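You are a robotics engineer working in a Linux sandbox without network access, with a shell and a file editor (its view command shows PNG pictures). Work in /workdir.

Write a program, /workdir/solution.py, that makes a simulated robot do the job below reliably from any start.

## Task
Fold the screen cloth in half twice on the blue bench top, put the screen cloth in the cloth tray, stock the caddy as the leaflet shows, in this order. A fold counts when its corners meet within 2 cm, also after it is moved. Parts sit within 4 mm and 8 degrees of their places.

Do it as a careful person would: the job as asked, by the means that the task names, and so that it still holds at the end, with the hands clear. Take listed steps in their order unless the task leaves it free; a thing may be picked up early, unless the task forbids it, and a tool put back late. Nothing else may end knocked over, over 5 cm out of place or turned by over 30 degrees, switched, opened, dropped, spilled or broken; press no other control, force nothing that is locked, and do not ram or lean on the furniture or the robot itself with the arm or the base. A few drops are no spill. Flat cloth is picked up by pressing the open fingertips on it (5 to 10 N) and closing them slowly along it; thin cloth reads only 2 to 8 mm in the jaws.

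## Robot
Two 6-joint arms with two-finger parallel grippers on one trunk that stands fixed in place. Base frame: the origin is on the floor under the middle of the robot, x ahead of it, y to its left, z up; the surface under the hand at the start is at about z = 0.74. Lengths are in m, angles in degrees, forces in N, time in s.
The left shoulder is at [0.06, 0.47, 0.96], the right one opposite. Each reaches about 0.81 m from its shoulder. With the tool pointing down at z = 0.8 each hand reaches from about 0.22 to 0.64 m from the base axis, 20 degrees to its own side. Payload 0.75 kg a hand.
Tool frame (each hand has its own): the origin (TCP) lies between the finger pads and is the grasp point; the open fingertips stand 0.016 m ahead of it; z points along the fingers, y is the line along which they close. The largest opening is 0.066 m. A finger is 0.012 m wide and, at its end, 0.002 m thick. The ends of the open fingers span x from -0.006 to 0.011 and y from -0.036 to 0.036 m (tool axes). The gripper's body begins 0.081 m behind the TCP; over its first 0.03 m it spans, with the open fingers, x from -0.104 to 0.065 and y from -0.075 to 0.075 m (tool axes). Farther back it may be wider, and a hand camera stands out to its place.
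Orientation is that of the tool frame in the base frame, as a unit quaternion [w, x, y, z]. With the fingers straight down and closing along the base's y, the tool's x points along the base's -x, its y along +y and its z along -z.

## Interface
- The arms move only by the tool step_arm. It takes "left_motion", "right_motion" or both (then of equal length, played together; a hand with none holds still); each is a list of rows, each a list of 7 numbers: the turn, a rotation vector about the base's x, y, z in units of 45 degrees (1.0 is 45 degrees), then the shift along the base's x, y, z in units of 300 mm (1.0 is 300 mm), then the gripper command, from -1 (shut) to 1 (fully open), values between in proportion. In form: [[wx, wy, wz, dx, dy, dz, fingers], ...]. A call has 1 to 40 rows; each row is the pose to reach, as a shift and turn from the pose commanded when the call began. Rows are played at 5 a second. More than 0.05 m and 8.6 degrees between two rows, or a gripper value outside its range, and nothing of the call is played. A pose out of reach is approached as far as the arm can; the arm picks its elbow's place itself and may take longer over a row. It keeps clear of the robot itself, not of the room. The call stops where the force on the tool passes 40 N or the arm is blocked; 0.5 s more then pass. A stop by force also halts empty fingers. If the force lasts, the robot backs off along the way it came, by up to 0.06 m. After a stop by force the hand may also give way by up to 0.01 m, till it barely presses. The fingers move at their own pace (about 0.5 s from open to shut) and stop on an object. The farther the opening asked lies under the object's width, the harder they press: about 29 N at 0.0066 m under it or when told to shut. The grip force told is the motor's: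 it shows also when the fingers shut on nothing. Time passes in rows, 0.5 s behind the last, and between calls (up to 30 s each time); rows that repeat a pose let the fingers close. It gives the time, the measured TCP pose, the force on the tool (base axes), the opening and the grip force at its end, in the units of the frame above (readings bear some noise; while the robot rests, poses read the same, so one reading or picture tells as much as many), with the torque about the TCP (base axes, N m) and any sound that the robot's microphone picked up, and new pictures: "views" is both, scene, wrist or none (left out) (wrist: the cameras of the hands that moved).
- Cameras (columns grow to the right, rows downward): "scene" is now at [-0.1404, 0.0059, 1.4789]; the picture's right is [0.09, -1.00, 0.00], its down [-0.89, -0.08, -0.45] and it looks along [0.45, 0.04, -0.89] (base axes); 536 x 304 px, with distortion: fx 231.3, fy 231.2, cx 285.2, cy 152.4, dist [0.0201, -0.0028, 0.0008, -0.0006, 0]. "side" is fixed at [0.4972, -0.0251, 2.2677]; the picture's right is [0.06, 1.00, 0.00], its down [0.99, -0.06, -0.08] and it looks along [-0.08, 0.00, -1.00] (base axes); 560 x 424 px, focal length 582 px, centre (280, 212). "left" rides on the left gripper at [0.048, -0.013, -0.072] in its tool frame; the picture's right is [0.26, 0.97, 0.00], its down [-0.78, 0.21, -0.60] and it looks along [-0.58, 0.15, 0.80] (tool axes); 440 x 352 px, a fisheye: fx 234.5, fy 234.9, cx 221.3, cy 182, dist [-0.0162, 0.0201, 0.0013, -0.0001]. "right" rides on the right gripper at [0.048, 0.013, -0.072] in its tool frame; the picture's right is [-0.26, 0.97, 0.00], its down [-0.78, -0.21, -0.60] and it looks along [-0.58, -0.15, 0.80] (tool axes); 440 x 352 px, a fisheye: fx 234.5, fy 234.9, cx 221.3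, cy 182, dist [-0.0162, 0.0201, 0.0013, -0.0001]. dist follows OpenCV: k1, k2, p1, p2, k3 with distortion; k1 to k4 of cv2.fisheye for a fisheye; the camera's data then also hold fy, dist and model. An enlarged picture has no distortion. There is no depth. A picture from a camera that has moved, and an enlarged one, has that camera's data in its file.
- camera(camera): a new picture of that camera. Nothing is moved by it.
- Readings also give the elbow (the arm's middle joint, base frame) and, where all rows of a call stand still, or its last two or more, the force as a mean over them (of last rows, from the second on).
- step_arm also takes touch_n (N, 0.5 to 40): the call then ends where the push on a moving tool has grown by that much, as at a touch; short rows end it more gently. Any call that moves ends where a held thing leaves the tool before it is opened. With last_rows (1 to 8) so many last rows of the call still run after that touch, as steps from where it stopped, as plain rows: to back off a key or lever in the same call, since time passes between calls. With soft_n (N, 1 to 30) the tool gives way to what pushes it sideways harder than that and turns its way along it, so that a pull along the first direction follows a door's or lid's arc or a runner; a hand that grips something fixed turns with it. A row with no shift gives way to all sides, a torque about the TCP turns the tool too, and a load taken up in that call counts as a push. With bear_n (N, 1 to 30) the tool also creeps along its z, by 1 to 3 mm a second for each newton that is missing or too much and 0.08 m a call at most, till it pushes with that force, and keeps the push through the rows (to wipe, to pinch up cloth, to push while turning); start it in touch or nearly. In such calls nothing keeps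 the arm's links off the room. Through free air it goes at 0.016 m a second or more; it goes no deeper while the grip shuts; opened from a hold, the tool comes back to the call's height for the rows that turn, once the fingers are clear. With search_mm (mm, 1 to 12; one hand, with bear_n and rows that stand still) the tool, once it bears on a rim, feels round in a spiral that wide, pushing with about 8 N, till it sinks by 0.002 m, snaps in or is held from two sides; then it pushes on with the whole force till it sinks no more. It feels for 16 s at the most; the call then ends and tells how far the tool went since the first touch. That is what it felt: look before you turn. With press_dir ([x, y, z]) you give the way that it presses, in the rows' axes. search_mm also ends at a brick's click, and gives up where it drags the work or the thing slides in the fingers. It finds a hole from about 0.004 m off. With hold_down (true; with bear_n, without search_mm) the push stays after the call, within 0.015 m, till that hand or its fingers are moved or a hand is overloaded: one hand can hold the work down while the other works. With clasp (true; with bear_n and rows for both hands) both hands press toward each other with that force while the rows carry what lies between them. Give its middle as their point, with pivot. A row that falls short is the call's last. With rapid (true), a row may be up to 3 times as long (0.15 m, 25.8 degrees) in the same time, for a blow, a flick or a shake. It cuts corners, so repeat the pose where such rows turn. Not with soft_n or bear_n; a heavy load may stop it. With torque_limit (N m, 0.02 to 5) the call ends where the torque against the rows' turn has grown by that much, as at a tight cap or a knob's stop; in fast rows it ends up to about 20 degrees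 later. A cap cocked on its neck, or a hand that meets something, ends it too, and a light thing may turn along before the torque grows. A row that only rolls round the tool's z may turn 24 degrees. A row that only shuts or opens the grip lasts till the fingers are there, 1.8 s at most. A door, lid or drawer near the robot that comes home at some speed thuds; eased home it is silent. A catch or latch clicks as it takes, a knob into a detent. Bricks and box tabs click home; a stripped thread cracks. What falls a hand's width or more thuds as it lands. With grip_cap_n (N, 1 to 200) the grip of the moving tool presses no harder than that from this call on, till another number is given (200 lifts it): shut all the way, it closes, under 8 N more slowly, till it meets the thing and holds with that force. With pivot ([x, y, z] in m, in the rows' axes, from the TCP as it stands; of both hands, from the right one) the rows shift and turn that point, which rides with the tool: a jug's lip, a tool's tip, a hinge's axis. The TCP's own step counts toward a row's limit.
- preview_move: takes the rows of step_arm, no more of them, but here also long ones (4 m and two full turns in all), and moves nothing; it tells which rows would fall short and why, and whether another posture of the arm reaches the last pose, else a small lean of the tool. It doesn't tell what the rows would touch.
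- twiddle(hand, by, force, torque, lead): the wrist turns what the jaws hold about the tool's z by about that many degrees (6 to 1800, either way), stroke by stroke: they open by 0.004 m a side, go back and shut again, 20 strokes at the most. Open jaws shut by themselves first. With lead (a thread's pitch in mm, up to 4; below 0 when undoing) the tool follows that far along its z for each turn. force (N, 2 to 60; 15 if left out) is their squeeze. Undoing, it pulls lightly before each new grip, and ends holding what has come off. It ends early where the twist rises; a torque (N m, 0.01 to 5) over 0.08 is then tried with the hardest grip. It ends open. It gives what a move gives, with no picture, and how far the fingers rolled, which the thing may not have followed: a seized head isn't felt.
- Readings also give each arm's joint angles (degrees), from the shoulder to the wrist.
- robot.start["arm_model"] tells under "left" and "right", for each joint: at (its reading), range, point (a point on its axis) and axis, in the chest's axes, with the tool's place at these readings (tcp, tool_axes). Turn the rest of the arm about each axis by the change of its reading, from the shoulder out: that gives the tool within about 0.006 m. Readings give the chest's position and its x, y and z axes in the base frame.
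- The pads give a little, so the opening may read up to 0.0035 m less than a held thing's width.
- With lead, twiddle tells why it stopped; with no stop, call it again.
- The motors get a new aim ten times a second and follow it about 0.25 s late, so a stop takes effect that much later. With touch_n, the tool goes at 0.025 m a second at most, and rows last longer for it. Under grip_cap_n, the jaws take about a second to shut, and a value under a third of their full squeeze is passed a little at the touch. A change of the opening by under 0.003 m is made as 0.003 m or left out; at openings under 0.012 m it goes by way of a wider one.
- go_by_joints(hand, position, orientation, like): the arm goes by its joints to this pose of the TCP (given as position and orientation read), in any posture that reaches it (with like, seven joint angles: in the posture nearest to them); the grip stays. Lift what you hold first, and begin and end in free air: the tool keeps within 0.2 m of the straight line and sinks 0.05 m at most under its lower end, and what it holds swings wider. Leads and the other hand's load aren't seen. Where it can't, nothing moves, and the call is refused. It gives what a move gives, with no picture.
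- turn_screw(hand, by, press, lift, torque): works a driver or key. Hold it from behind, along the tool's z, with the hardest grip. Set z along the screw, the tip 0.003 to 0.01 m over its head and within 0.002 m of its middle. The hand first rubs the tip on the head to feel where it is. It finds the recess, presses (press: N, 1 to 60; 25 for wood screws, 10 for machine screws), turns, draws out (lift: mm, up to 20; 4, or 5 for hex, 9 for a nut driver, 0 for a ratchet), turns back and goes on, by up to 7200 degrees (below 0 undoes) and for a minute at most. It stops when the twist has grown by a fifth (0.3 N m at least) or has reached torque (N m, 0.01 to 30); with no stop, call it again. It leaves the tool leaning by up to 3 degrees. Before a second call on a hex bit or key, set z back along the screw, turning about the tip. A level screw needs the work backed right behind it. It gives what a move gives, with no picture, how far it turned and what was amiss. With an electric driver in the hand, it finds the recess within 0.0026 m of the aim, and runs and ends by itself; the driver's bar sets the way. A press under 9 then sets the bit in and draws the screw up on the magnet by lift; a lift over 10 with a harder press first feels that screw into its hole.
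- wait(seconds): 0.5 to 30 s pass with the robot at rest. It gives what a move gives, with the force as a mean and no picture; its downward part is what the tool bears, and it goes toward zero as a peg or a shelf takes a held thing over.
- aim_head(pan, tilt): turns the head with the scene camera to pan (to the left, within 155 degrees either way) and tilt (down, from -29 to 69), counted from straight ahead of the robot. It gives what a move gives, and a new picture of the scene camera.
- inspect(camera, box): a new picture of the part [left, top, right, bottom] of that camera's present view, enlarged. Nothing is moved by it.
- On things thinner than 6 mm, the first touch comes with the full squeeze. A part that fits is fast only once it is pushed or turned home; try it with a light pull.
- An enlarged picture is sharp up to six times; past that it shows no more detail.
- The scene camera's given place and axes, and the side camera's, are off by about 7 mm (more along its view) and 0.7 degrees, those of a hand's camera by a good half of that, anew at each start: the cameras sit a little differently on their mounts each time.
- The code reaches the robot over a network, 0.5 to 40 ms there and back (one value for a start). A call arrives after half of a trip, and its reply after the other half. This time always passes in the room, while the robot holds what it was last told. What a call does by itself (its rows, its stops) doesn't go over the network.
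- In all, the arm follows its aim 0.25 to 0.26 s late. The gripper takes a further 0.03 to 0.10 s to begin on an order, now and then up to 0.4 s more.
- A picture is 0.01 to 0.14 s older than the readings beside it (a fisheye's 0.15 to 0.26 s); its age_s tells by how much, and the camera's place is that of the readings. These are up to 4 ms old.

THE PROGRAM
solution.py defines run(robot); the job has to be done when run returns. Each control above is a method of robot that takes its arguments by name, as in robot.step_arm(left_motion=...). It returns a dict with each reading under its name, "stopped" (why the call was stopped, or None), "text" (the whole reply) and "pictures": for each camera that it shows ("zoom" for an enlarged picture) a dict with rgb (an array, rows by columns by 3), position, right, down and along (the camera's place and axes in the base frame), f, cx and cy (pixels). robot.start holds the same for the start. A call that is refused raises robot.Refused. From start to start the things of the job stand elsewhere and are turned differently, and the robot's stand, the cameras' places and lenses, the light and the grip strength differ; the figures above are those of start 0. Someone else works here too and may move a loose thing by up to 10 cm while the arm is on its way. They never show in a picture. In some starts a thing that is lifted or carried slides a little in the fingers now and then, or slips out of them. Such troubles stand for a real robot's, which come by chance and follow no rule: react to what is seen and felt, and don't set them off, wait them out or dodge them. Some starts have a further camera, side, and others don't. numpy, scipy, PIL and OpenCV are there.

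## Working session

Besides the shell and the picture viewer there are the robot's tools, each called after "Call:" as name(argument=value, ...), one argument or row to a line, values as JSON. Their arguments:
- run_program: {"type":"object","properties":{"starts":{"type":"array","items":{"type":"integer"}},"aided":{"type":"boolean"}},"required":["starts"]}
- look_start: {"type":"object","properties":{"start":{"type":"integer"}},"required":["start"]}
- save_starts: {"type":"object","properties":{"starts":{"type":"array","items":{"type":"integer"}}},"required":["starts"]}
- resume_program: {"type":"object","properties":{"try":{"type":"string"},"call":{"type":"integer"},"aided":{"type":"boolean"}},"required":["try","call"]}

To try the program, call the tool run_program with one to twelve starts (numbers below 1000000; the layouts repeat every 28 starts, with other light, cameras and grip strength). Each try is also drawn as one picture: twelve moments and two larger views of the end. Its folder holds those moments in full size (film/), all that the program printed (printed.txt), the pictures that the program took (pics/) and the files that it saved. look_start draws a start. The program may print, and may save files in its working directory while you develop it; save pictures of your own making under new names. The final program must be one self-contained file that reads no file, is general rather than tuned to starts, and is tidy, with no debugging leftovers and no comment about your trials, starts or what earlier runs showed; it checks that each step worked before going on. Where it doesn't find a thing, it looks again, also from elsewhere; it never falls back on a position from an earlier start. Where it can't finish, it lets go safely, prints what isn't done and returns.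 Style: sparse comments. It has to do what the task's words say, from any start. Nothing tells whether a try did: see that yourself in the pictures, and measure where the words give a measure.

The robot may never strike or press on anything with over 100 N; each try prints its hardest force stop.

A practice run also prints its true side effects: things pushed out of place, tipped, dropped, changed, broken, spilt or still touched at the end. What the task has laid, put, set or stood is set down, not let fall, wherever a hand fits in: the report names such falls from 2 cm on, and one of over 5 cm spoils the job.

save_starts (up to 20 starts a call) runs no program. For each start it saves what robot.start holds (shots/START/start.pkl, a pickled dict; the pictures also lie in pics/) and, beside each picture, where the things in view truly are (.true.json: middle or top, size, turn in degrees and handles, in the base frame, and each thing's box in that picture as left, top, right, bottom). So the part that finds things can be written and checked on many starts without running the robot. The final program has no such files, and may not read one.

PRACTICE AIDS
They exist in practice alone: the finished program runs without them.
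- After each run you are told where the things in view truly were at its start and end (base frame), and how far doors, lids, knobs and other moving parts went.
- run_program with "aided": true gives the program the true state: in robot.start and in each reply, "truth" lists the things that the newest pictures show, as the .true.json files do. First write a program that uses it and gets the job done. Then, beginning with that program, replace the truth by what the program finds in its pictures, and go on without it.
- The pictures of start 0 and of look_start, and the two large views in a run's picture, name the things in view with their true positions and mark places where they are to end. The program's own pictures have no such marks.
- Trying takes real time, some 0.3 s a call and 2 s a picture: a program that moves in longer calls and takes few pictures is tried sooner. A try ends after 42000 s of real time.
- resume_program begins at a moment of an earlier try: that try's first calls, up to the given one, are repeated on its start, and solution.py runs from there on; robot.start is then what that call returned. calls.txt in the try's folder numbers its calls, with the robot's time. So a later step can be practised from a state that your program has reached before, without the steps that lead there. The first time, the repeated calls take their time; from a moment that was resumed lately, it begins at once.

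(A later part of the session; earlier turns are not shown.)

```bash
cd /workdir && cat src/a_base.py src/b_rig.py
```

```text
"""Fold the screen cloth twice, lay it in its tray and stock the cleaning caddy."""
import cv2
import numpy as np
from scipy.ndimage import gaussian_filter1d
from scipy.optimize import least_squares
from scipy.spatial import cKDTree
from scipy.spatial.transform import Rotation

HANDS = ("left", "right")
BENCH = 0.74
CLOTH_Z = BENCH + 0.001
CLOTH_SIDE = 0.30
TIP = 0.016
PAD_X = 0.003
FULL_GAP = 0.066
STIFFNESS = 1300
UP = np.array([0.0, 0.0, 1.0])


class Failed(Exception):
    pass


def norm(v):
    return np.linalg.norm(v, axis=-1)


def unit(v):
    v = np.asarray(v, float)
    return v / (norm(v)[..., None] + 1e-12)


def left_of(v):
    return np.stack([-v[..., 1], v[..., 0]], -1)


def cross2(a, b):
    return a[..., 0] * b[..., 1] - a[..., 1] * b[..., 0]


def bearing(v):
    return np.degrees(np.arctan2(v[..., 1], v[..., 0]))


def toward(degrees):
    return np.stack([np.cos(np.radians(degrees)), np.sin(np.radians(degrees))], -1)


def wrap(degrees):
    return (degrees + 180) % 360 - 180


def at(xy, z):
    xy = np.asarray(xy, float)[..., :2]
    return np.concatenate([xy, np.broadcast_to(z, xy.shape[:-1])[..., None]], -1)


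def turn(v):
    return cv2.Rodrigues(np.asarray(v, float))[0]


def turn_of(R):
    return Rotation.from_matrix(R).as_rotvec()


def axes(pose):
    """A pose is x, y, z, heading of the tool's -x, tilt of the fingers toward it, roll."""
    h, t, r = np.radians(pose[3:6])
    return turn([0, 0, h]) @ turn([0, -t, 0]) @ turn([r, 0, 0]) @ np.diag([-1.0, 1.0, -1.0])


def pose_of(p, R):
    h, t, r = Rotation.from_matrix(R @ np.diag([-1.0, 1.0, -1.0])).as_euler("ZYX", degrees=True)
    return np.array([*p, h, -t, r])


def raised(pose, by):
    return np.asarray(pose, float) + [0, 0, by, 0, 0, 0]


def rigid_fit(a, b):
    """Angle in degrees and shift that lay the plane points a on b."""
    a0, b0 = a - a.mean(0), b - b.mean(0)
    angle = np.degrees(np.arctan2(cross2(a0, b0).sum(), (a0 * b0).sum()))
    return angle, b.mean(0) - spun(a.mean(0), angle)


def spun(xy, degrees):
    xy, way = np.asarray(xy), toward(degrees)
    return xy[..., :1] * way + xy[..., 1:] * left_of(way)


class View:
    """A picture with its lens; p and R are the camera's calibrated place and axes."""

    def __init__(self, picture, owner):
        self.owner = owner
        self.rgb = np.asarray(picture["rgb"], np.float32)
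        self.f = np.array([picture["f"], picture.get("fy", picture["f"])])
        self.centre = np.array([picture["cx"], picture["cy"]])
        self.lens, self.dist = picture.get("model"), picture.get("dist")
        R = Rotation.from_matrix(np.array([picture[k] for k in ("right", "down", "along")]).T).as_matrix()
        self.given = self.p, self.R = np.array(picture["position"], float), R
        self.size = np.array(self.rgb.shape[1::-1])
        self.likeness = {}

    def bend(self, d):
        x, y, z = d[..., 0], d[..., 1], d[..., 2]
        if self.lens == "fisheye":
            r = np.hypot(x, y) + 1e-12
            t = np.arctan2(r, z)
            return d[..., :2] * (t * np.polyval([*self.dist[::-1], 1], t * t) / r)[..., None]
        z = np.maximum(z, 1e-3)
        a, b = x / z, y / z
        if self.dist is None:
            return np.stack([a, b], -1)
        k1, k2, p1, p2, k3 = self.dist
        r2 = np.minimum(a * a + b * b, 4)
        m = 1 + r2 * (k1 + r2 * (k2 + r2 * k3))
        return np.stack([a * m + 2 * p1 * a * b + p2 * (r2 + 2 * a * a),
                         b * m + 2 * p2 * a * b + p1 * (r2 + 2 * b * b)], -1)

    def pixel(self, points):
        return self.centre + self.f * self.bend((np.asarray(points) - self.p) @ self.R)

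    def rays(self, pixels):
        want = (np.asarray(pixels, float) - self.centre) / self.f
        guess = want.copy()
        for _ in range(8):
            if self.lens == "fisheye":
                t = norm(guess)[..., None] + 1e-12
                d = np.concatenate([guess / t * np.sin(t), np.cos(t)], -1)
            else:
                d = at(guess, 1.0)
            guess += want - self.bend(d)
        return unit(d)

    def ground(self, pixels, z):
        return meet_level(self.p, self.R, self.rays(pixels), z)

    def shows(self, pixels, margin=2):
        return ((pixels >= margin) & (pixels < self.size - 1 - margin)).all(-1)


def meet_level(p, R, rays, z):
    d = rays @ R.T
    return p[:2] + d[..., :2] * ((z - p[2]) / np.minimum(d[..., 2], -1e-3))[..., None]


def sample(image, pixels, outside=0.0):
    flat = np.asarray(pixels, np.float32).reshape(-1, 2)
    n = len(flat)
    grid = np.concatenate([flat, np.zeros((1024 - n % 1024, 2), np.float32)]).reshape(-1, 1024, 2)
    out = cv2.remap(image, grid, None, cv2.INTER_LINEAR, borderValue=(outside,) * 4)
    return out.reshape((-1,) + image.shape[2:])[:n].reshape(pixels.shape[:-1] + image.shape[2:])


def blur(image, sigma):
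    return cv2.GaussianBlur(np.asarray(image, np.float32), (0, 0), sigma)


def disc(radius):
    return cv2.getStructuringElement(cv2.MORPH_ELLIPSE, (2 * radius + 1,) * 2)


def grown(mask, radius):
    change = cv2.dilate if radius > 0 else cv2.erode
    return change(mask.astype(np.uint8), disc(abs(radius))) > 0


class Arm:
    JOINTS = [0, 1, 3, 4, 5, 6]
    REACH = 0.592
    SAG = np.radians([0, -3.0, -1.27, -2.0, -0.95, 0])
    STICK = np.radians([[0.18, 0.33, 0.21, 0.16, 0.23, 0.21], [0, 1.82, 0.84, 0, 0, 0]])

    def __init__(self, start, hand):
        model, chest = start["arm_model"][hand], np.array(start["chest position"])
        self.home = np.radians(model["at"])[self.JOINTS]
        self.range = np.radians(model["range"])[self.JOINTS] + [0.025, -0.025]
        self.points = np.array(model["point"])[self.JOINTS] + chest
        self.dirs = unit(np.array(model["axis"])[self.JOINTS])
        self.tcp = np.array(model["tcp"]) + chest
        self.tool = Rotation.from_matrix(np.array(model["tool_axes"]).T).as_matrix()
        self.shoulder = self.points[1].copy()
        self.hand_length = norm(self.tcp - self.points[4])
        self.aim, self.doubt = None, 0.0
        self.order = float(np.clip(start[hand + "_finger_gap"], 0, FULL_GAP))

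    def chain(self, q):
        R, t, points, dirs = np.eye(3), np.zeros(3), [], []
        for point, axis, angle in zip(self.points, self.dirs, q - self.home):
            points.append(R @ point + t)
            dirs.append(R @ axis)
            Q = turn(dirs[-1] * angle)
            R, t = Q @ R, Q @ (t - points[-1]) + points[-1]
        return R @ self.tcp + t, R @ self.tool, np.array(points), np.array(dirs)

    def forward(self, q):
        return self.chain(q)[:2]

    def inverse(self, p, R, q, reach=REACH + 0.012):
        wrist = p - R[:, 2] * self.hand_length - self.points[1]
        p = p - unit(wrist) * max(0.0, norm(wrist) - reach)
        for _ in range(40):
            here, now, points, dirs = self.chain(q)
            miss = np.r_[p - here, turn_of(R @ now.T)]
            if np.abs(miss).max() < 2e-5:
                break
            J = np.c_[np.cross(dirs, here - points), dirs].T
            step = np.linalg.solve(J.T @ J + 1e-6 * np.eye(6), J.T @ miss)
            q = q + step / max(1.0, np.abs(step).max() / 0.3)
        return q

    def band(self, q):
        """A joint rests while its aim leads it by its sag, give or take its friction; both grow with the lever."""
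        tcp, _, points, dirs = self.chain(q)
        lever = (np.cross(UP, np.array([tcp, points[4], points[4], tcp, tcp, tcp]) - points) * dirs).sum(1)
        return self.SAG * lever, self.STICK[0] + self.STICK[1] * np.abs(lever)

    def aimed(self, q):
        return self.inverse(*self.aim, q)

    def guess_aim(self, q, sagged):
        self.aim, self.doubt = self.forward(q + sagged * self.band(q)[0]), 4.0

    def learn_aim(self, q, expected):
        """Corrects the reckoned aim by how far the joints are from where they should have come to rest."""
        limit = np.radians(0.4 + self.doubt)
        gain = self.doubt / (self.doubt + 1)
        self.aim = self.forward(self.aimed(q) + gain * np.clip(q - expected, -limit, limit))
        self.doubt = gain + 0.03

    def stretch(self, pose):
        return norm(pose[:3] - axes(pose)[:, 2] * self.hand_length - self.shoulder)

    def outward(self, xy):
        return bearing(np.asarray(xy)[..., :2] - self.shoulder[:2])

    def unwound(self, pose):
        """The same pose, its heading counted the way that the wrist can roll to it."""
        pose = np.array(pose, float)
        out = self.outward(pose)
        pose[3] = out + wrap(pose[3] - out)
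        return pose


class Calibration:
    """Errors of the scene camera, the joints and the hand cameras, fitted to all that was seen."""
    SPAN = {"scene": slice(0, 6), "left": slice(6, 21), "right": slice(21, 36)}
    HAND_SPREAD = np.r_[[0.005] * 3, np.radians([0.4] * 3 + [1.5, 1, 1, 3, 3, 2]), [0.008] * 3]
    SPREAD = np.r_[[0.009] * 3, np.radians([0.7] * 3), HAND_SPREAD, HAND_SPREAD]

    def __init__(self, arms):
        self.arms, self.x, self.terms = arms, np.zeros(36), []

    def joint_error(self, hand, x=None):
        x = (self.x if x is None else x)[self.SPAN[hand]]
        arm = self.arms[hand]
        return x[6:12], x[12:] + arm.tcp - arm.forward(arm.home + x[6:12])[0]

    def carried(self, hand, q, p, R, x=None):
        """Where something truly is that the readings at joints q put at p, R."""
        offset, shift = self.joint_error(hand, x)
        (a, A), (b, B) = self.arms[hand].forward(q), self.arms[hand].forward(q + offset)
        return B @ A.T @ (p - a) + b + shift, B @ A.T @ R

    def mounted(self, view, x):
        (p, R), error = view.given, x[self.SPAN[view.owner]]
        return p + R @ error[:3], R @ turn(error[3:6])

    def camera(self, view, x):
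        p, R = self.mounted(view, x)
        return (p, R) if view.owner == "scene" else self.carried(view.owner, view.q, p, R, x)

    def place(self, view):
        view.p, view.R = self.camera(view, self.x)
        if view.owner != "scene":
            view.tool = self.carried(view.owner, view.q, *view.read_tool)
        return view

    def add_tips(self, view, tips, pixels):
        p, R = view.read_tool
        points, rays = p + tips @ R.T, view.rays(pixels)

        def miss(x):
            c, C = self.mounted(view, x)
            return np.cross(unit((points - c) @ C), rays)[:, :2].ravel() / 0.004
        self.terms.append(((view.owner,), miss))

    def add_shared(self, view, pixels, scene, scene_pixels, z, spread, across=None):
        """Points on a level that both views show; with across, only that direction is known."""
        rays, scene_rays = view.rays(pixels), scene.rays(scene_pixels)

        def miss(x):
            d = meet_level(*self.camera(view, x), rays, z) - meet_level(*self.camera(scene, x), scene_rays, z)
            return (d.ravel() if across is None else (d * across).sum(1)) / spread
        self.terms.append(((view.owner, "scene"), miss))

    def solve(self, rounds=4):
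        for _ in range(rounds):
            H, g = np.eye(36), self.x / self.SPREAD
            for owners, miss in self.terms:
                r = miss(self.x)
                J = np.zeros((len(r), 36))
                for i in np.concatenate([np.arange(36)[self.SPAN[o]] for o in owners]):
                    x = self.x.copy()
                    x[i] += 1e-3 * self.SPREAD[i]
                    J[:, i] = (miss(x) - r) / 1e-3
                w = 1 / (1 + (r / 1.5) ** 2)
                H, g = H + J.T @ (J * w[:, None]), g + J.T @ (r * w)
            self.x = self.x - np.linalg.solve(H, g) * self.SPREAD
        for hand, arm in self.arms.items():
            arm.shoulder = arm.points[1] + self.joint_error(hand)[1]


class Rig:
    """The robot in calibrated poses, with the sag and friction of its joints made up for."""

    def __init__(self, robot):
        self.robot, self.reading = robot, dict(robot.start)
        self.arms = {hand: Arm(robot.start, hand) for hand in HANDS}
        self.calibration = Calibration(self.arms)
        self.whole, self.head = View(robot.start["pictures"]["scene"], "scene"), None
        for hand, arm in self.arms.items():
            arm.guess_aim(self.joints(hand), 0.8)

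    def take(self, reply):
        self.reading.update(reply)
        return reply

    def read_tool(self, hand):
        w, x, y, z = self.reading[hand + "_orientation"]
        return np.array(self.reading[hand + "_position"]), Rotation.from_quat([x, y, z, w]).as_matrix()

    def joints(self, hand):
        rough = np.radians(self.reading[hand + "_joint angles"])[Arm.JOINTS]
        return self.arms[hand].inverse(*self.read_tool(hand), rough)

    def pose(self, hand):
        true = self.calibration.carried(hand, self.joints(hand), *self.read_tool(hand))
        return self.arms[hand].unwound(pose_of(*true))

    def gap(self, hand):
        return self.reading[hand + "_finger_gap"]

    def aim_head(self, pan, tilt):
        if self.head != (pan, tilt):
            self.head = pan, tilt
            self.whole = View(self.take(self.robot.aim_head(pan=pan, tilt=tilt))["pictures"]["scene"], "scene")

    def scene(self):
        self.whole = View(self.robot.camera(camera="scene")["pictures"]["scene"], "scene")
        return self.calibration.place(self.whole)

    def zoom(self, points):
        """An enlarged scene picture that holds these points."""
        pixels = self.calibration.place(self.whole).pixel(np.reshape(points, (-1, 3)))
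        size = self.whole.size
        half = size / 2 * np.clip(((np.ptp(pixels, axis=0) + 6) / size).max(), 1 / 6, 1)
        middle = np.clip((pixels.min(0) + pixels.max(0)) / 2, half, size - half)
        box = [int(v) for v in np.r_[middle - half, middle + half]]
        return self.calibration.place(View(self.robot.inspect(camera="scene", box=box)["pictures"]["zoom"], "scene"))

    def wrist(self, hand, box=None):
        if box is None:
            view = View(self.robot.camera(camera=hand)["pictures"][hand], hand)
        else:
            view = View(self.robot.inspect(camera=hand, box=[int(v) for v in box])["pictures"]["zoom"], hand)
        view.q, view.read_tool, view.gap = self.joints(hand), self.read_tool(hand), self.gap(hand)
        return self.calibration.place(view)

    def send(self, steps, **options):
        """Plays rows of turn (radians), shift and opening, keeping track of the aims; False if they were cut short."""
        motions = {hand + "_motion": np.c_[rows[:, :3] / (np.pi / 4), rows[:, 3:6] / 0.3,
                                           np.clip(2 * rows[:, 6] / FULL_GAP - 1, -1, 1)].tolist() for hand, rows in steps.items()}
        reply = self.take(self.robot.step_arm(**motions, **options))
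        short = "approached as far as" in reply["text"]
        for hand, arm in self.arms.items():
            if hand in steps:
                last = steps[hand][-1]
                arm.aim, arm.order = (arm.aim[0] + last[3:6], turn(last[:3]) @ arm.aim[1]), last[6]
            if reply["stopped"] or short and hand in steps:
                arm.guess_aim(self.joints(hand), 0 if reply["stopped"] else 1)
        return not (reply["stopped"] or short)

    def move(self, paths, gaps=None, pace=0.03, rest=1, **options):
        """Leads each hand through its poses, all in step; False if the way was cut short."""
        paths = {h: np.array([self.pose(h)] + [self.arms[h].unwound(p) for p in np.reshape(path, (-1, 6))])
                 for h, path in paths.items()}
        spans = np.max([[norm(np.diff(p[:, :3], axis=0)), norm(np.diff(p[:, 3:], axis=0)) * 0.005] for p in paths.values()], axis=0)
        counts = (np.maximum(spans[0] / pace, spans[1] / 0.0275)).astype(int) + 1
        marks = np.concatenate([k + np.linspace(0, 1, n + 1)[1:] for k, n in enumerate(counts)])
        ease = [0.45, 0.13] if spans[:, -1].max() / counts[-1] > 0.009 else []
        marks = np.r_[marks[:-1], marks[-1] - np.array(ease + [0] * (rest + 1)) / counts[-1]]
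        for hand, gap in (gaps or {}).items():
            self.arms[hand].order = gap
        for part in np.array_split(marks, (len(marks) + 39) // 40):
            steps, expected = {}, {}
            for hand, path in paths.items():
                poses = np.array([np.interp(part, np.arange(len(path)), column) for column in path.T]).T
                steps[hand], expected[hand] = self.rows(hand, poses)
            if not self.send(steps, **options):
                return False
        for hand, q in expected.items():
            self.arms[hand].learn_aim(self.joints(hand), q)
        return True

    def rows(self, hand, poses):
        """Rows that bring the hand to these poses, and the joint angles that they should end in."""
        arm, q, rows = self.arms[hand], self.joints(hand), []
        offset, shift = self.calibration.joint_error(hand)
        sag, friction = arm.band(q)
        lead, expected, step = arm.aimed(q) - q - sag, q, np.zeros(6)
        for pose in poses:
            q_next = np.clip(arm.inverse(pose[:3] - shift, axes(pose), q + offset, Arm.REACH + 0.003) - offset, *arm.range.T)
            sag, friction = arm.band(q_next)
            lead, q = np.clip(lead + 30 * (q_next - q), -friction, friction), q_next
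            expected = np.clip(expected, q + lead - friction, q + lead + friction)
            p, R = arm.forward(q + sag + lead)
            change = np.r_[turn_of(R @ arm.aim[1].T @ turn(step[:3]).T), p - arm.aim[0] - step[3:]]
            change /= max(1.0, norm(change[:3]) / np.radians(8.4), norm(change[3:]) / 0.049)
            step = np.r_[turn_of(turn(change[:3]) @ turn(step[:3])), step[3:] + change[3:]]
            rows.append([*step, arm.order])
        return np.array(rows), expected

    def push(self, steps, **options):
        """Plain rows of turn (degrees), shift and opening, which keep whatever the hand bears on."""
        return self.send({hand: np.reshape(rows, (-1, 7)) * np.r_[[np.pi / 180] * 3, [1] * 4] for hand, rows in steps.items()}, **options)

    def press(self, goals, force):
        """Lowers hands that are on their way down till they bear on what lies under them; True if all do.

        The push comes from the shoulder alone, so that the fingers do not creep.
        """
        free = {hand: np.clip(self.reading[hand + "_force"][2], 2, 7) for hand in goals}
        for _ in range(12):
            steps = {}
            for hand, goal in goals.items():
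                pose, load = self.pose(hand), self.reading[hand + "_force"][2] - free[hand]
                if load < force - 1.5:
                    fall, lever = np.clip(pose[2] - goal[2], 0, 0.006) * (load < 2), pose[:3] - self.arms[hand].shoulder
                    swing = np.cross(UP, lever) / (lever[:2] @ lever[:2]) * min((force - load) / STIFFNESS * 0.8, 0.006 - fall)
                    level = np.clip(np.degrees(turn_of(axes(goal) @ axes(pose).T)) * [0.5, 0.5, 0], -0.5, 0.5)
                    steps[hand] = [*level + np.degrees(swing), *np.cross(swing, lever) - fall * UP, self.arms[hand].order]
            if not steps or not self.push(steps):
                return not steps
        return False

    def grip(self, gaps, rows=1, rest=0, **options):
        steps = {hand: np.r_[np.linspace(self.arms[hand].order, gap, rows + 1)[1:], [gap] * rest] for hand, gap in gaps.items()}
        return self.send({hand: np.c_[np.zeros((len(step), 6)), step] for hand, step in steps.items()}, **options)
```

```bash
cd /workdir && cat src/f_cloth.py src/g_run.py
```

```text
HALF = CLOTH_SIDE / 2
EASY_REACH = 0.582
SPAN = CLOTH_SIDE - 0.036
LAYING = np.array([[0.112, 0.175], [0.106, 0.150], [0.08, 0.125], [-0.005, 0.068], [-0.045, 0.036], [-0.06, 0.03]])
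TRAY_FLOOR = 0.004
U, V = np.eye(2)


def tip_of(pose):
    return pose[:3] + axes(pose) @ [PAD_X, 0, TIP]


def incline(pose):
    return np.degrees(np.arccos(-axes(pose)[2, 2]))


def fingers_at(arm, xy, z, heading, tilt=0.0, lean=0.0, level=0.0):
    """The pose with the fingertips at a point, z over the bench; lean tips the wrist leftward.

    For more reach it is tilted by up to level degrees more, then inclined toward the shoulder.
    """
    inward = -toward(arm.outward(xy))
    way = -np.sign(inward @ toward(heading))
    for more in np.arange(0, 60, 1.5):
        R = axes([0, 0, 0, heading, tilt + way * min(more, level), 0])
        R = turn(at(left_of(inward) * np.radians(max(0, more - level)), 0)) @ turn(at(toward(heading) * -np.radians(lean), 0)) @ R
        tcp = at(xy, BENCH + z + 0.005 * abs(R[2, 0])) - R @ [PAD_X, 0, TIP]
        if norm(tcp - R[:, 2] * arm.hand_length - arm.shoulder) < EASY_REACH:
            break
    return pose_of(tcp, R)


def hanging(rig, frame, t, z, span=SPAN):
    """Both hands at the ends of the cloth's middle line, which runs along u."""
    return {hand: fingers_at(rig.arms[hand], frame.xy(side * span / 2, t), z, frame.angle + 90 + 90 * side,
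                             level=45 if z < 0.04 and frame.angle > 45 else 18 * (side > 0)) for hand, side in zip(HANDS, (1, -1))}


def closed_corner(rig, frame, s, t, z):
    return fingers_at(rig.arms["right"], frame.xy(s, t), z, frame.angle, lean=-26)


def open_corner(rig, frame, s, t, z, lean=0.0):
    return fingers_at(rig.arms["left"], frame.xy(s, t), z, frame.angle - 90, 22, lean, 18)


def across(rig, frame, s, t, z, lean=0.0):
    return fingers_at(rig.arms["left"], frame.xy(s, t), z, frame.angle + 90, 0, -lean, 35)


def overhead(rig, frame, s, t, z):
    """The left hand over a point, with its camera on one of the packet's open sides."""
    arm, xy = rig.arms["left"], frame.xy(s, t)
    return fingers_at(arm, xy, z, min(frame.angle - np.array([90, 180]), key=lambda heading: abs(wrap(heading - arm.outward(xy)))))


def together(rig, stations, gaps=None, **options):
    return rig.move({hand: [station[hand] for station in stations] for hand in stations[0]}, gaps, **options)


def drawn_back(frame):
    """How far the strip is drawn toward the robot before it is turned over."""
    return np.clip(frame.xy(-0.132, -0.06)[0] - 0.245, 0, 0.09)


def strip_work(rig, frame):
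    """The hands' poses in making a strip and folding it: hand, opening, the incline that does no harm, poses."""
    lays, back = [hanging(rig, frame, t, z) for t, z in LAYING[[1, -1]]], drawn_back(frame)
    return (("left", 0.04, 30, [lay["left"] for lay in lays]), ("right", 0.01, 36, [lay["right"] for lay in lays]),
            ("right", 0.02, 36, [closed_corner(rig, frame, s, -0.06, z) for s, z in ((-0.132, 0.014), (0.05 - back, 0.06), (0.11 - back, 0.02))]),
            ("left", 0.044, 26, [open_corner(rig, frame, s, 0.045, 0) for s in (-0.133, 0.12 - back)]),
            ("left", 0.04, 10, [across(rig, frame, s - back, t, 0) for s, t in ((0.15, 0.06), (0.02, 0.01))]))


def strip_points(frame, open_edge=0.075):
    return at(frame.xy(*block([-HALF, -0.08, 0], [HALF, open_edge, 0], 0.02)[:, :2].T), CLOTH_Z)


def strip_merit(rig, frame, solids, edge):
    """The least clearance of cloth and hands, less a toll for long reaches."""
    outline = strip_points(frame)
    room = [clearance(outline, solids) + 0.012, outline[:, 0].min() - edge + 0.015]
    if min(room) < 0.005:
        return min(room) - 1
    toll, work = 0.3 * max(0, -clearance(strip_points(frame, LAYING[1, 0]), solids)), strip_work(rig, frame)
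    for hand, gap, harmless, poses in work:
        room.append(clearance(swept(hand, poses, gap), solids))
        toll += max(0, max(map(incline, poses)) - harmless) ** 2 * 3e-5 + max(0, max(map(rig.arms[hand].stretch, poses)) - EASY_REACH)
    return min(*room, 0.02) - toll - 4e-5 * work[0][3][-1][5] ** 2


def plan_strip(rig, near, solids, edge):
    def merit(place):
        return strip_merit(rig, Frame(place[:2], place[2]), solids, edge)
    places = block([0.4, near[1] - 0.06, 0], [0.49, near[1] + 0.09, 0], 0.03)
    found = [max((place + [0, 0, angle] for place in places), key=merit) for angle in (0, 15)]
    for step in (0.015, 0.008, 0.004):
        changes = block([-1] * 3, [1] * 3, 1) * [step, step, 400 * step]
        found = [max(place + changes, key=merit) for place in found]
    best = max(found, key=merit)
    return Frame(best[:2], best[2]), merit(best)


def middle_line(corners):
    """The line to fold along, u pointing to the left, and its length."""
    left, right = corners[:2].mean(0), corners[2:].mean(0)
    return Frame((left + right) / 2 - 0.001 * left_of(unit(left - right)), bearing(left - right)), norm(left - right)


def slide_caddy(rig, bench, needed, pin):
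    """Takes the caddy by the web between two holes and draws it off the needed points, while the left hand pins the cloth."""
    def room(shift):
        caddy = caddy_at(bench.caddy + [*shift, 0])
        return min([clearance(needed, [caddy])] + [caddy.distance(foot) - part.radius + 0.01 for part, foot in bench.parts.items()])
    arm, shift = rig.arms["right"], max(0.025 * toward(np.arange(0, 360, 15)), key=room)
    web = min(bench.caddy[:2] + spun([[-0.088, -0.002], [0.087, -0.002]], bench.caddy[2]), key=lambda xy: norm(needed[:, :2] - xy).min())
    heading = min(bench.caddy[2] + np.array([0, 180]), key=lambda heading: abs(wrap(heading - arm.outward(web))))
    start, end = (fingers_at(arm, xy, CADDY_TOP - BENCH - 0.011, heading) for xy in (web, web + shift))
    go(rig, {"left": raised(pin, 0.12)}, {"left": 0.04})
    touch_down(rig, {"left": pin}, 0.04, 14)
    travel(rig, start, TRAVEL, {"right": 0.06})
    if rig.move({"right": [raised(start, 0.025), start]}, pace=0.01):
        rig.grip({"right": 0.0}, rows=3, rest=2, grip_cap_n=GRIP)
        note("web", rig.gap("right") * 1000, shift * 1000)
        rig.move({"right": [raised(start, 0.012), raised(end, 0.012)]}, pace=0.004)
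        note("slid", (rig.pose("right") - end)[:3] * 1000, rig.reading["right_force"], rig.reading["left_force"])
        note("look", "right")
        rig.move({"right": raised(end, -0.001)}, pace=0.004)
    release(rig, 0.055)
    park(rig, "left")
    bench.survey()


def make_room(rig, bench, corners):
    """Plans where the strip will lie; None if things stood in the way and had to be set aside."""
    line, length = middle_line(corners)
    pinch = swept("right", [hanging(rig, line, 0, z, length - 0.036)["right"] for z in (0, 0.03, 0.06)], 0.04)
    spread = at(line.xy(*block([-HALF, -HALF, 0], [HALF, HALF, 0], 0.005)[:, :2].T), CLOTH_Z)
    if clearance(np.vstack([pinch, spread]), [caddy_at(bench.caddy)]) < 0.003:
        return slide_caddy(rig, bench, np.vstack([pinch, spread]), hanging(rig, line, 0, 0.001, length - 0.08)["left"])
    blocking = [part for part, foot in bench.parts.items() if clearance(pinch, part.solids(foot)) < 0.009]
    backdrop = [Backdrop(rig.whole)]
    frame, merit = plan_strip(rig, line.origin, bench.solids(blocking) + backdrop, bench.edge)
    if merit < 0.004:
        frame, merit = plan_strip(rig, line.origin, bench.solids(PARTS) + backdrop, bench.edge)
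    needed = np.vstack([pinch, strip_points(frame)] + [swept(hand, poses, gap) for hand, gap, _, poses in strip_work(rig, frame)])
    blocking = [part for part, foot in bench.parts.items() if clearance(needed, part.solids(foot)) < 0.004 or part in blocking]
    note("plan", frame.origin * 1000, frame.angle, merit * 1000, [part.name for part in blocking])
    for part in blocking:
        Errand(bench, part).persist(Errand.set_aside, np.vstack([needed, spread]))
    return None if blocking else frame


def rim_in(view, frame, ground=blue):
    points, normals = rim_on_bench(view, *cloth_rim(view, ground))
    return frame.local(points), spun(normals, -frame.angle)


def edge_near(rim, place, out, width=0.025):
    """How far the rim that faces the way out lies beyond a place; None if it is not seen."""
    points, normals = rim
    beyond, aside = (points - place) @ out, cross2(points - place, np.array(out))
    good = (normals @ out > 0.75) & (np.abs(aside) < width) & (np.abs(beyond) < 0.05)
    return np.median(beyond[good]) if good.sum() > 5 else None


def corner_near(rim, place, along):
    """The open corner near a place, at the end of the cloth that faces the way along; None if it is not seen."""
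    corner = np.array(place, float)
    for _ in range(2):
        end, side = edge_near(rim, corner - 0.022 * V, along, 0.018), edge_near(rim, corner - 0.025 * along, V, 0.02)
        corner += (end or 0) * along + (side or 0) * V
    return None if end is None or side is None else corner


def touch_down(rig, poses, gap, force):
    go(rig, {hand: [raised(pose, 0.028), raised(pose, 0.008)] for hand, pose in poses.items()}, dict.fromkeys(poses, gap), pace=0.008)
    return rig.press(poses, force)


def pinch_line(rig, line, length, gap=0.04, force=8, slack=0.01):
    """Pinches the cloth near both ends of a line and lifts it a little; gives the span to carry it by."""
    poses, empty = hanging(rig, line, 0, 0.001, length - 0.036), HANDS
    for _ in range(4):
        touch_down(rig, {hand: poses[hand] for hand in empty}, gap, force)
        note("down", *[line.local(tip_of(rig.pose(hand))) * 1000 - [side * (length - 0.036) * 500, 0] for hand, side in zip(HANDS, (1, -1))])
        for hand in empty:
            for rows in (6, 2, 1):
                if rig.gap(hand) > gap / 2:
                    rig.press({hand: poses[hand]}, force - 1)
                if rig.grip({hand: 0.0}, rows=rows, rest=2, grip_cap_n=20):
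                    break
        note("pinch", [rig.gap(hand) for hand in HANDS], *[line.local(tip_of(rig.pose(hand))) * 1000 - [side * (length - 0.036) * 500, 0] for hand, side in zip(HANDS, (1, -1))], poses["right"][4], (tip_of(rig.pose("right"))[2] - BENCH) * 1000)
        if min(map(rig.gap, HANDS)) > 0.001:
            span = norm(tip_of(rig.pose("left")) - tip_of(rig.pose("right"))) - slack
            together(rig, [hanging(rig, line, 0, z, span + less) for z, less in ((0.005, 0.4 * slack), (0.012, 0), (0.025, 0))], pace=0.008)
            if min(map(rig.gap, HANDS)) > 0.001:
                return span
            together(rig, [hanging(rig, line, 0, 0.005, span + slack)], pace=0.008)
        empty = [hand for hand in HANDS if rig.gap(hand) <= 0.001]
        go(rig, {hand: raised(poses[hand], 0.02) for hand in empty}, dict.fromkeys(empty, gap), pace=0.008, grip_cap_n=200)
    raise Failed("the cloth could not be pinched")


def take_cloth(rig, bench):
    """Gets hold of the spread cloth by its middle line; gives that line, the span and the place for the strip."""
    for _ in range(5):
        scene = see_cloth(rig)
        frame = make_room(rig, bench, corners_in(rig, scene))
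        if frame is None:
            park(rig, "right")
            continue
        line, length = middle_line(corners_in(rig, scene))
        together(rig, [hanging(rig, line, 0, 0.16, CLOTH_SIDE)], dict.fromkeys(HANDS, 0.04), rest=2)
        if not has_moved(rig, scene, rig.zoom(around(line.origin, 0.25))):
            for hand in HANDS:
                match_rim(rig, rig.wrist(hand), scene)
            line, length = middle_line(corners_in(rig, scene))
            together(rig, [hanging(rig, line, 0, z, length - 0.036) for z in (0.12, 0.035)], pace=0.02)
            if not has_moved(rig, scene, rig.zoom(around(line.origin, 0.25))):
                return line, pinch_line(rig, line, length), frame
        park(rig, *HANDS)
        bench.see_tray()
        bench.survey()
        park(rig, "right")
    raise Failed("the cloth does not stay in its place")


def lay_strip(rig, line, span, frame):
    """Lets the cloth hang in half, turns it and lays it down; the right hand keeps its hold."""
    top, over = LAYING[0, 1], Frame(frame.xy(0, LAYING[0, 0]), frame.angle)
    together(rig, [hanging(rig, line, 0, z, span) for z in (0.045, 0.1, top)], pace=0.015)
    together(rig, [hanging(rig, between(line, over, k), 0, top, span) for k in np.linspace(0.125, 1, 8)], pace=0.02, rest=6)
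    note("hang", over)
    stations = [hanging(rig, frame, t, z, span) for t, z in LAYING[1:]]
    t, z = LAYING[-1]
    stations[-1]["right"] = closed_corner(rig, frame, -span / 2, t, z)
    together(rig, stations, pace=0.012)
    note("laid", [rig.gap(hand) for hand in HANDS])
    rig.grip({"left": 0.03}, rows=2, rest=1, grip_cap_n=200)
    rig.move({"left": raised(rig.pose("left"), 0.04), "right": closed_corner(rig, frame, -span / 2 - 0.004, t - 0.004, 0.013)}, pace=0.008)
    go(rig, {"left": [hanging(rig, frame, 0.12, 0.15, 0.2)["left"], open_corner(rig, frame, -0.07, 0.17, 0.16)]})


def close_by(rig, way, gap, shift, roll=0.0, lead=0.0, force=20):
    """Closes the left hand while it moves along way, so that its rear finger pushes the cloth's edge."""
    steps = []
    for part in np.r_[np.linspace(0.1, 1, 10), 1, 1]:
        tip = at(-left_of(way), 0) * roll * part
        steps.append([*tip, *(at(way * (shift * part + lead * min(1, 3 * part)), 0) + np.cross(np.radians(tip), TIP * UP)), gap * (1 - part)])
    if not rig.push({"left": steps}, grip_cap_n=force):
        rig.grip({"left": 0.0}, rest=2)


def straddle(rig, frame, posture, edge, t, out, gap, lean, force, outside=0.005):
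    """Sets the left hand down with one finger on the cloth and the other just beyond its end, which faces out along u."""
    s = edge + out * (outside - gap / 2)
    for _ in range(3):
        touch_down(rig, {"left": posture(rig, frame, s, t, 0.002, out * lean)}, gap, force)
        rig.grip({"left": gap}, rest=1)
        pose = rig.pose("left")
        finger = max((frame.local(pose[:3] + axes(pose) @ [0.008, side * rig.gap("left") / 2, TIP]) for side in (-1, 1)), key=lambda at_: out * at_[0])
        beyond = edge_near(rim_in(rig.wrist("left"), frame), finger, out * U, 0.02)
        note("land", (finger - [edge, t]) * 1000, beyond and beyond * 1000, (tip_of(pose)[2] - BENCH) * 1000, pose[5])
        if beyond is None or abs(beyond + outside) < 0.0055:
            break
        s += out * (beyond + outside)
        rig.move({"left": raised(pose, 0.025)}, pace=0.012)


def take_open_corner(rig, frame, corner, gap=0.044):
    """Pinches both layers at the strip's near end, with the left hand; gives that corner."""
    for _ in range(3):
        go(rig, {"left": open_corner(rig, frame, corner[0] + 0.015, corner[1] - 0.005, 0.05)}, {"left": gap}, rest=2, grip_cap_n=200)
        seen = corner_near(rim_in(rig.wrist("left"), frame), corner, -U)
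        corner = corner if seen is None else seen
        note("near", corner * 1000)
        note("save", "strip", None, frame, corner)
        straddle(rig, frame, open_corner, corner[0], corner[1] - 0.024, -1, gap, 2.2, 7)
        close_by(rig, frame.u, gap, gap / 2 - 0.003)
        note("closed", rig.gap("left") * 1000)
        if rig.gap("left") > 0.0015:
            return corner
    raise Failed("the strip's end could not be pinched")


def fold_strip(rig, frame):
    """Takes the strip's near end by both corners and lays it on the far end; gives the packet's open corner."""
    rim = rim_in(rig.zoom(around(frame.origin, 0.2)), frame)
    near, far = (corner_near(rim, [way * HALF, 0.07], way * U) for way in (-1, 1))
    note("cloth", frame, "f1", near, far, [edge_near(rim, [s, -0.075], -V, 0.03) for s in (-0.05, 0.11)])
    if near is None or far is None:
        raise Failed("the folded strip is not to be seen")
    held, back = frame.local(tip_of(rig.pose("right"))), drawn_back(frame)
    near = take_open_corner(rig, frame, near)
    t, ahead = near[1] - 0.024, frame.local(tip_of(rig.pose("left")))[0] - held[0]

    def both(s, z, ahead, aside=0.0):
        return {"left": open_corner(rig, frame, s + ahead, t + aside, z), "right": closed_corner(rig, frame, s, held[1] + 0.004 + aside, z)}
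    together(rig, [both(held[0] + 0.005, 0.03, ahead), both(held[0] - back + 0.02, 0.06, ahead + 0.004)], pace=0.01, rest=2)
    note("look", "left")
    note("cloth", frame, "take", rig.gap("left") * 1000, back * 1000)
    far[0] -= max(0, back - 0.012)
    aside = far[1] - near[1]
    together(rig, [both(far[0] - s, z, ahead, aside * share) for s, z, share in ((0.22, 0.08, 0.3), (0.16, 0.088, 0.6), (0.115, 0.072, 0.9))],
             pace=0.012, rest=2)
    seen = corner_near(rim_in(rig.wrist("left"), frame), far, U)
    note("cloth", frame, "far", far, seen)
    far = far if seen is None else seen
    aside = far[1] - near[1] - 0.003
    end = far[0] - 0.0535 + 0.4 * aside
    together(rig, [both(end - s, z, 0.012, aside) for s, z in ((0.045, 0.062), (0.015, 0.034), (0, 0.015))], pace=0.012)
    rig.move({"left": both(end, 0.012, 0.015, aside)["left"]}, pace=0.004)
    for s, z, more, pace in ((0.008, 0.012, 0.022, 0.004), (0.03, 0.012, 0.02, 0.006), (0.034, 0.055, 0.02, 0.015)):
        together(rig, [both(end + s, z, more, aside)], {"left": 0.03, "right": 0.024}, pace=pace, grip_cap_n=200)
    go(rig, {"right": [closed_corner(rig, frame, end - 0.02, held[1] - 0.03, 0.13), PARK["right"]]})
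    return far


def flatten(rig, frame, floor, corner, sweep=0.0):
    """Presses down a corner that curls up, after a low sweep toward it."""
    def finger(back, height):
        return overhead(rig, frame, *(corner - 0.004 - back * np.array([1, 0.4])), floor + height)
    go(rig, {"left": finger(sweep, 0.05)}, {"left": 0.0})
    go(rig, {"left": [finger(sweep, 0.028), finger(0.9 * sweep, 0.014), finger(0, 0.011)]}, pace=0.006)
    rig.press({"left": finger(0, 0.005)}, 4)
    go(rig, {"left": raised(rig.pose("left"), 0.04)}, pace=0.012)
    note("cloth", frame, "tap")


def trailing(packet, goal, share):
    """The packet's frame on its way to the goal, drawn crease first, so that its open end follows without skidding."""
    ahead, aside = goal.local(packet.xy(0.074)) - [0.074, 0]
    points = np.array([packet.xy(0.074), packet.xy(0.074 - max(0.06, 0.85 * aside)), goal.xy(0.074 + min(ahead, 0.18)), goal.xy(0.074)])
    while len(points) > 2:
        points = points[:-1] + share * np.diff(points, axis=0)
    way = points[0] - points[1]
    return Frame(points[0] - share * way - 0.074 * unit(way), bearing(way))


def lay_in_tray(rig, bench, frame, corner):
    """Takes the packet by its last crease and draws it into the tray; gives its frame there."""
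    gap, t = 0.04, corner[1] - 0.065
    go(rig, {"left": across(rig, frame, corner[0] - 0.138, t, 0.06)}, {"left": gap}, rest=2)
    crease = corner[0] - 0.146 - (edge_near(rim_in(rig.wrist("left"), frame), [corner[0] - 0.146, t], -U, 0.02) or 0)
    note("crease", (crease - corner[0]) * 1000)
    straddle(rig, frame, across, crease, t, -1, gap, 5, 5, 0.009)
    note("cloth", frame, "land")
    close_by(rig, frame.u, gap, 0.02, 1, 0.006, 10)
    packet, goal = Frame(frame.xy(*corner - 0.074), frame.angle), Frame(bench.tray.xy(0, 0.022), bench.tray.angle - 90)
    hold = packet.local(tip_of(rig.pose("left")))
    note("cloth", frame, "hold", hold, rig.gap("left") * 1000)
    frames = [trailing(packet, goal, share) for share in np.linspace(0, 1, 21)]
    gone = np.cumsum(norm(np.diff([f.xy(*hold) for f in frames], axis=0)))
    heights = np.minimum(np.interp(gone, [0, 0.015, 0.04, 0.1, 0.2], [0.008, 0.025, 0.037, 0.046, 0.052]),
                         np.interp(gone[-1] - gone, [0, 0.04, 0.08], [0.021, 0.043, 0.052]))
    poses = [across(rig, f, hold[0] + 0.4 * max(0, z - 0.02), hold[1], z, min(38, 12 + 1200 * way)) for f, way, z in zip(frames[1:], gone, heights)]
    rig.move({"left": poses[:9]}, pace=0.012)
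    note("cloth", frames[9], "mid", rig.gap("left") * 1000)
    rig.move({"left": poses[9:]}, pace=0.012)
    note("cloth", goal, "down", rig.gap("left") * 1000)
    rig.grip({"left": 0.02}, rows=2, rest=1, grip_cap_n=200)
    go(rig, {"left": [across(rig, goal, hold[0] - s, hold[1], z, 38) for s, z in ((0.022, 0.028), (0.035, 0.07))]}, {"left": 0.036}, pace=0.008)
    return goal


def layer_corners(view, frame, z, corner, step=0.00025):
    """How far the whole cloth reaches near a corner, and its top layer, which ends at the first sharp line."""
    places = corner + np.stack(np.meshgrid(*[np.arange(-0.05, 0.03, step)] * 2), -1)
    rgb = sample(view.rgb, view.pixel(at(frame.xy(places[..., 0], places[..., 1]), BENCH + z)))
    light, cloth, sharp = np.log(rgb[..., :2].sum(-1) + 20), grown(grown(yellow(blur(rgb, 2)), -2), 2), 0
    for angle in range(0, 180, 12):
        a, b = np.moveaxis(spun(np.stack(np.meshgrid(*[np.arange(-14, 15)] * 2), -1), angle), -1, 0)
        kernel = a * np.exp(-a * a / 3.5 - b * b / 72)
        sharp = np.maximum(sharp, np.abs(cv2.filter2D(light - blur(light, 5), -1, 2 * kernel / np.abs(kernel).sum())))
    if cloth.mean() < 0.03:
        return None
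    top = places[grown(largest(grown(cloth & (sharp < max(0.025, 3 * np.median(sharp[cloth]))), -5)), 5)]
    cloth = places[cloth]
    return cloth[cloth.sum(1) > cloth.sum(1).max() - 0.014].max(0) - 0.001, top[top.sum(1).argmax()] + 0.0025


def see_corners(rig, frame, floor, corner):
    """The packet's open corner and that of its top layer, seen from outside."""
    for _ in range(3):
        s, t = frame.local(frame.xy(*corner + 0.028) + 0.048 * toward(overhead(rig, frame, *corner, 0)[3]))
        go(rig, {"left": overhead(rig, frame, s, t, floor + 0.062)}, {"left": FULL_GAP}, rest=2)
        view = rig.wrist("left")
        pixels = view.pixel(at(frame.xy(*around(corner - 0.01, 0.04)[:, :2].T), BENCH + floor + 0.014)).clip(0, view.size - 1)
        found = layer_corners(rig.wrist("left", np.r_[pixels.min(0), pixels.max(0)]), frame, floor + 0.014, corner)
        if found is not None and np.abs(found[0] - corner).max() < 0.022:
            return found
        corner = corner - 0.03 if found is None else found[0]
    raise Failed("the folded cloth's corner is not to be seen")


def draw_top(rig, frame, floor, corner, top):
    """Pinches the top layer alone at its corner and lays that on the others."""
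    def fingers(s, t, z):
        return {"left": across(rig, frame, s, t - 0.022, floor + z, 2)}
    gap = 0.038
    s, t = top[0] + 0.004 - gap / 2, top[1]
    go(rig, fingers(s, t, 0.05), {"left": gap})
    touch_down(rig, fingers(s, t, 0.004), gap, 3)
    close_by(rig, -frame.u, gap, 0.018)
    rig.move(fingers(frame.local(tip_of(rig.pose("left")))[0], t, 0.022), pace=0.005)
    note("cloth", frame, "pinched", rig.gap("left") * 1000)
    s, t = corner[0] - 0.034, corner[1] + 0.001
    together(rig, [fingers(s, t, 0.02), fingers(s, t, 0.011)], pace=0.005)
    rig.move(fingers(s + 0.012, t, 0.012), {"left": 0.024}, pace=0.003, grip_cap_n=200)
    together(rig, [fingers(s + 0.022, t, 0.013), fingers(s + 0.022, t, 0.05)], pace=0.006)


def even_up(rig, frame, floor, corner, overhang=None):
    """Lays the top layer's corner flat on the others; gives the open corner, its overhang, and whether the layers meet.

    The third layer may overhang the lower two and hide them; where that is not given, corner tells where they end.
    """
    rim, top = see_corners(rig, frame, floor, corner)
    note("cloth", frame, "first", rim, top - rim)
    for last in (False, False, True):
        flatten(rig, frame, floor, top)
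        rim, top = see_corners(rig, frame, floor, rim)
        if overhang is None:
            overhang = np.clip(rim[0] - corner[0], 0, 0.014)
        goal = rim - [0.7 * overhang, 0.003]
        note("cloth", frame, "seen", rim, top - rim, overhang * 1000, norm(top - goal) * 1000)
        if norm(top - goal) < 0.011 or last:
            return rim, overhang, norm(top - goal) < 0.016
        draw_top(rig, frame, floor, goal, top)
        rim, top = see_corners(rig, frame, floor, rim)
        note("cloth", frame, "drawn", rim, top - rim)


def let_go(rig):
    """Lowers what the hands still hold till it rests, opens them and takes them away."""
    for hand in HANDS:
        if rig.arms[hand].order < 0.005 < 5 * rig.gap(hand):
            pose = rig.pose(hand)
            rig.move({hand: raised(pose, min(0, BENCH + 0.03 - pose[2]))}, pace=0.005, touch_n=8)
    rig.grip({hand: max(0.03, min(FULL_GAP, rig.gap(hand) + 0.01)) for hand in HANDS}, rows=3, rest=1, grip_cap_n=200)
    for hand in HANDS:
        pose = rig.pose(hand)
        rig.move({hand: [raised(pose, max(0, BENCH + 0.21 - pose[2])), PARK[hand]]})


def do_cloth(rig, bench, undone):
    line, span, frame = take_cloth(rig, bench)
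    lay_strip(rig, line, span, frame)
    corner = fold_strip(rig, frame)
    note("cloth", frame, "f2")
    flatten(rig, frame, 0.0, corner - [0.007, 0.004], 0.018)
    corner, overhang, _ = even_up(rig, frame, 0.0, corner)
    note("save", "packet", bench, frame, corner, overhang)
    undone.pop(0)
    frame = lay_in_tray(rig, bench, frame, corner)
    note("save", "tray", bench, frame)
    even_up(rig, frame, TRAY_FLOOR, np.array([0.074, 0.068]), 0.6 * overhang)
    park(rig, "left")
    undone.pop(0)


def run(robot):
    rig = Rig(robot)
    bench = Bench(rig)
    undone = ["folding the cloth", "putting it in the tray"] + ["stocking the " + part.name for part in PARTS]
    try:
        park(rig, *HANDS)
        for hand, side in (("right", -1), ("left", 1)):
            calibrate(rig, hand, side)
        bench.see_tray()
        bench.survey()
        park(rig, "right")
        do_cloth(rig, bench, undone)
        bench.survey()
        for part in PARTS:
            Errand(bench, part).persist(Errand.insert)
            undone.pop(0)
        park(rig, "right")
    except (Failed, robot.Refused) as trouble:
        note("FAILED", trouble)
        print(f"Stopped: {trouble}. Not done: {', '.join(undone)}.")
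        let_go(rig)
```

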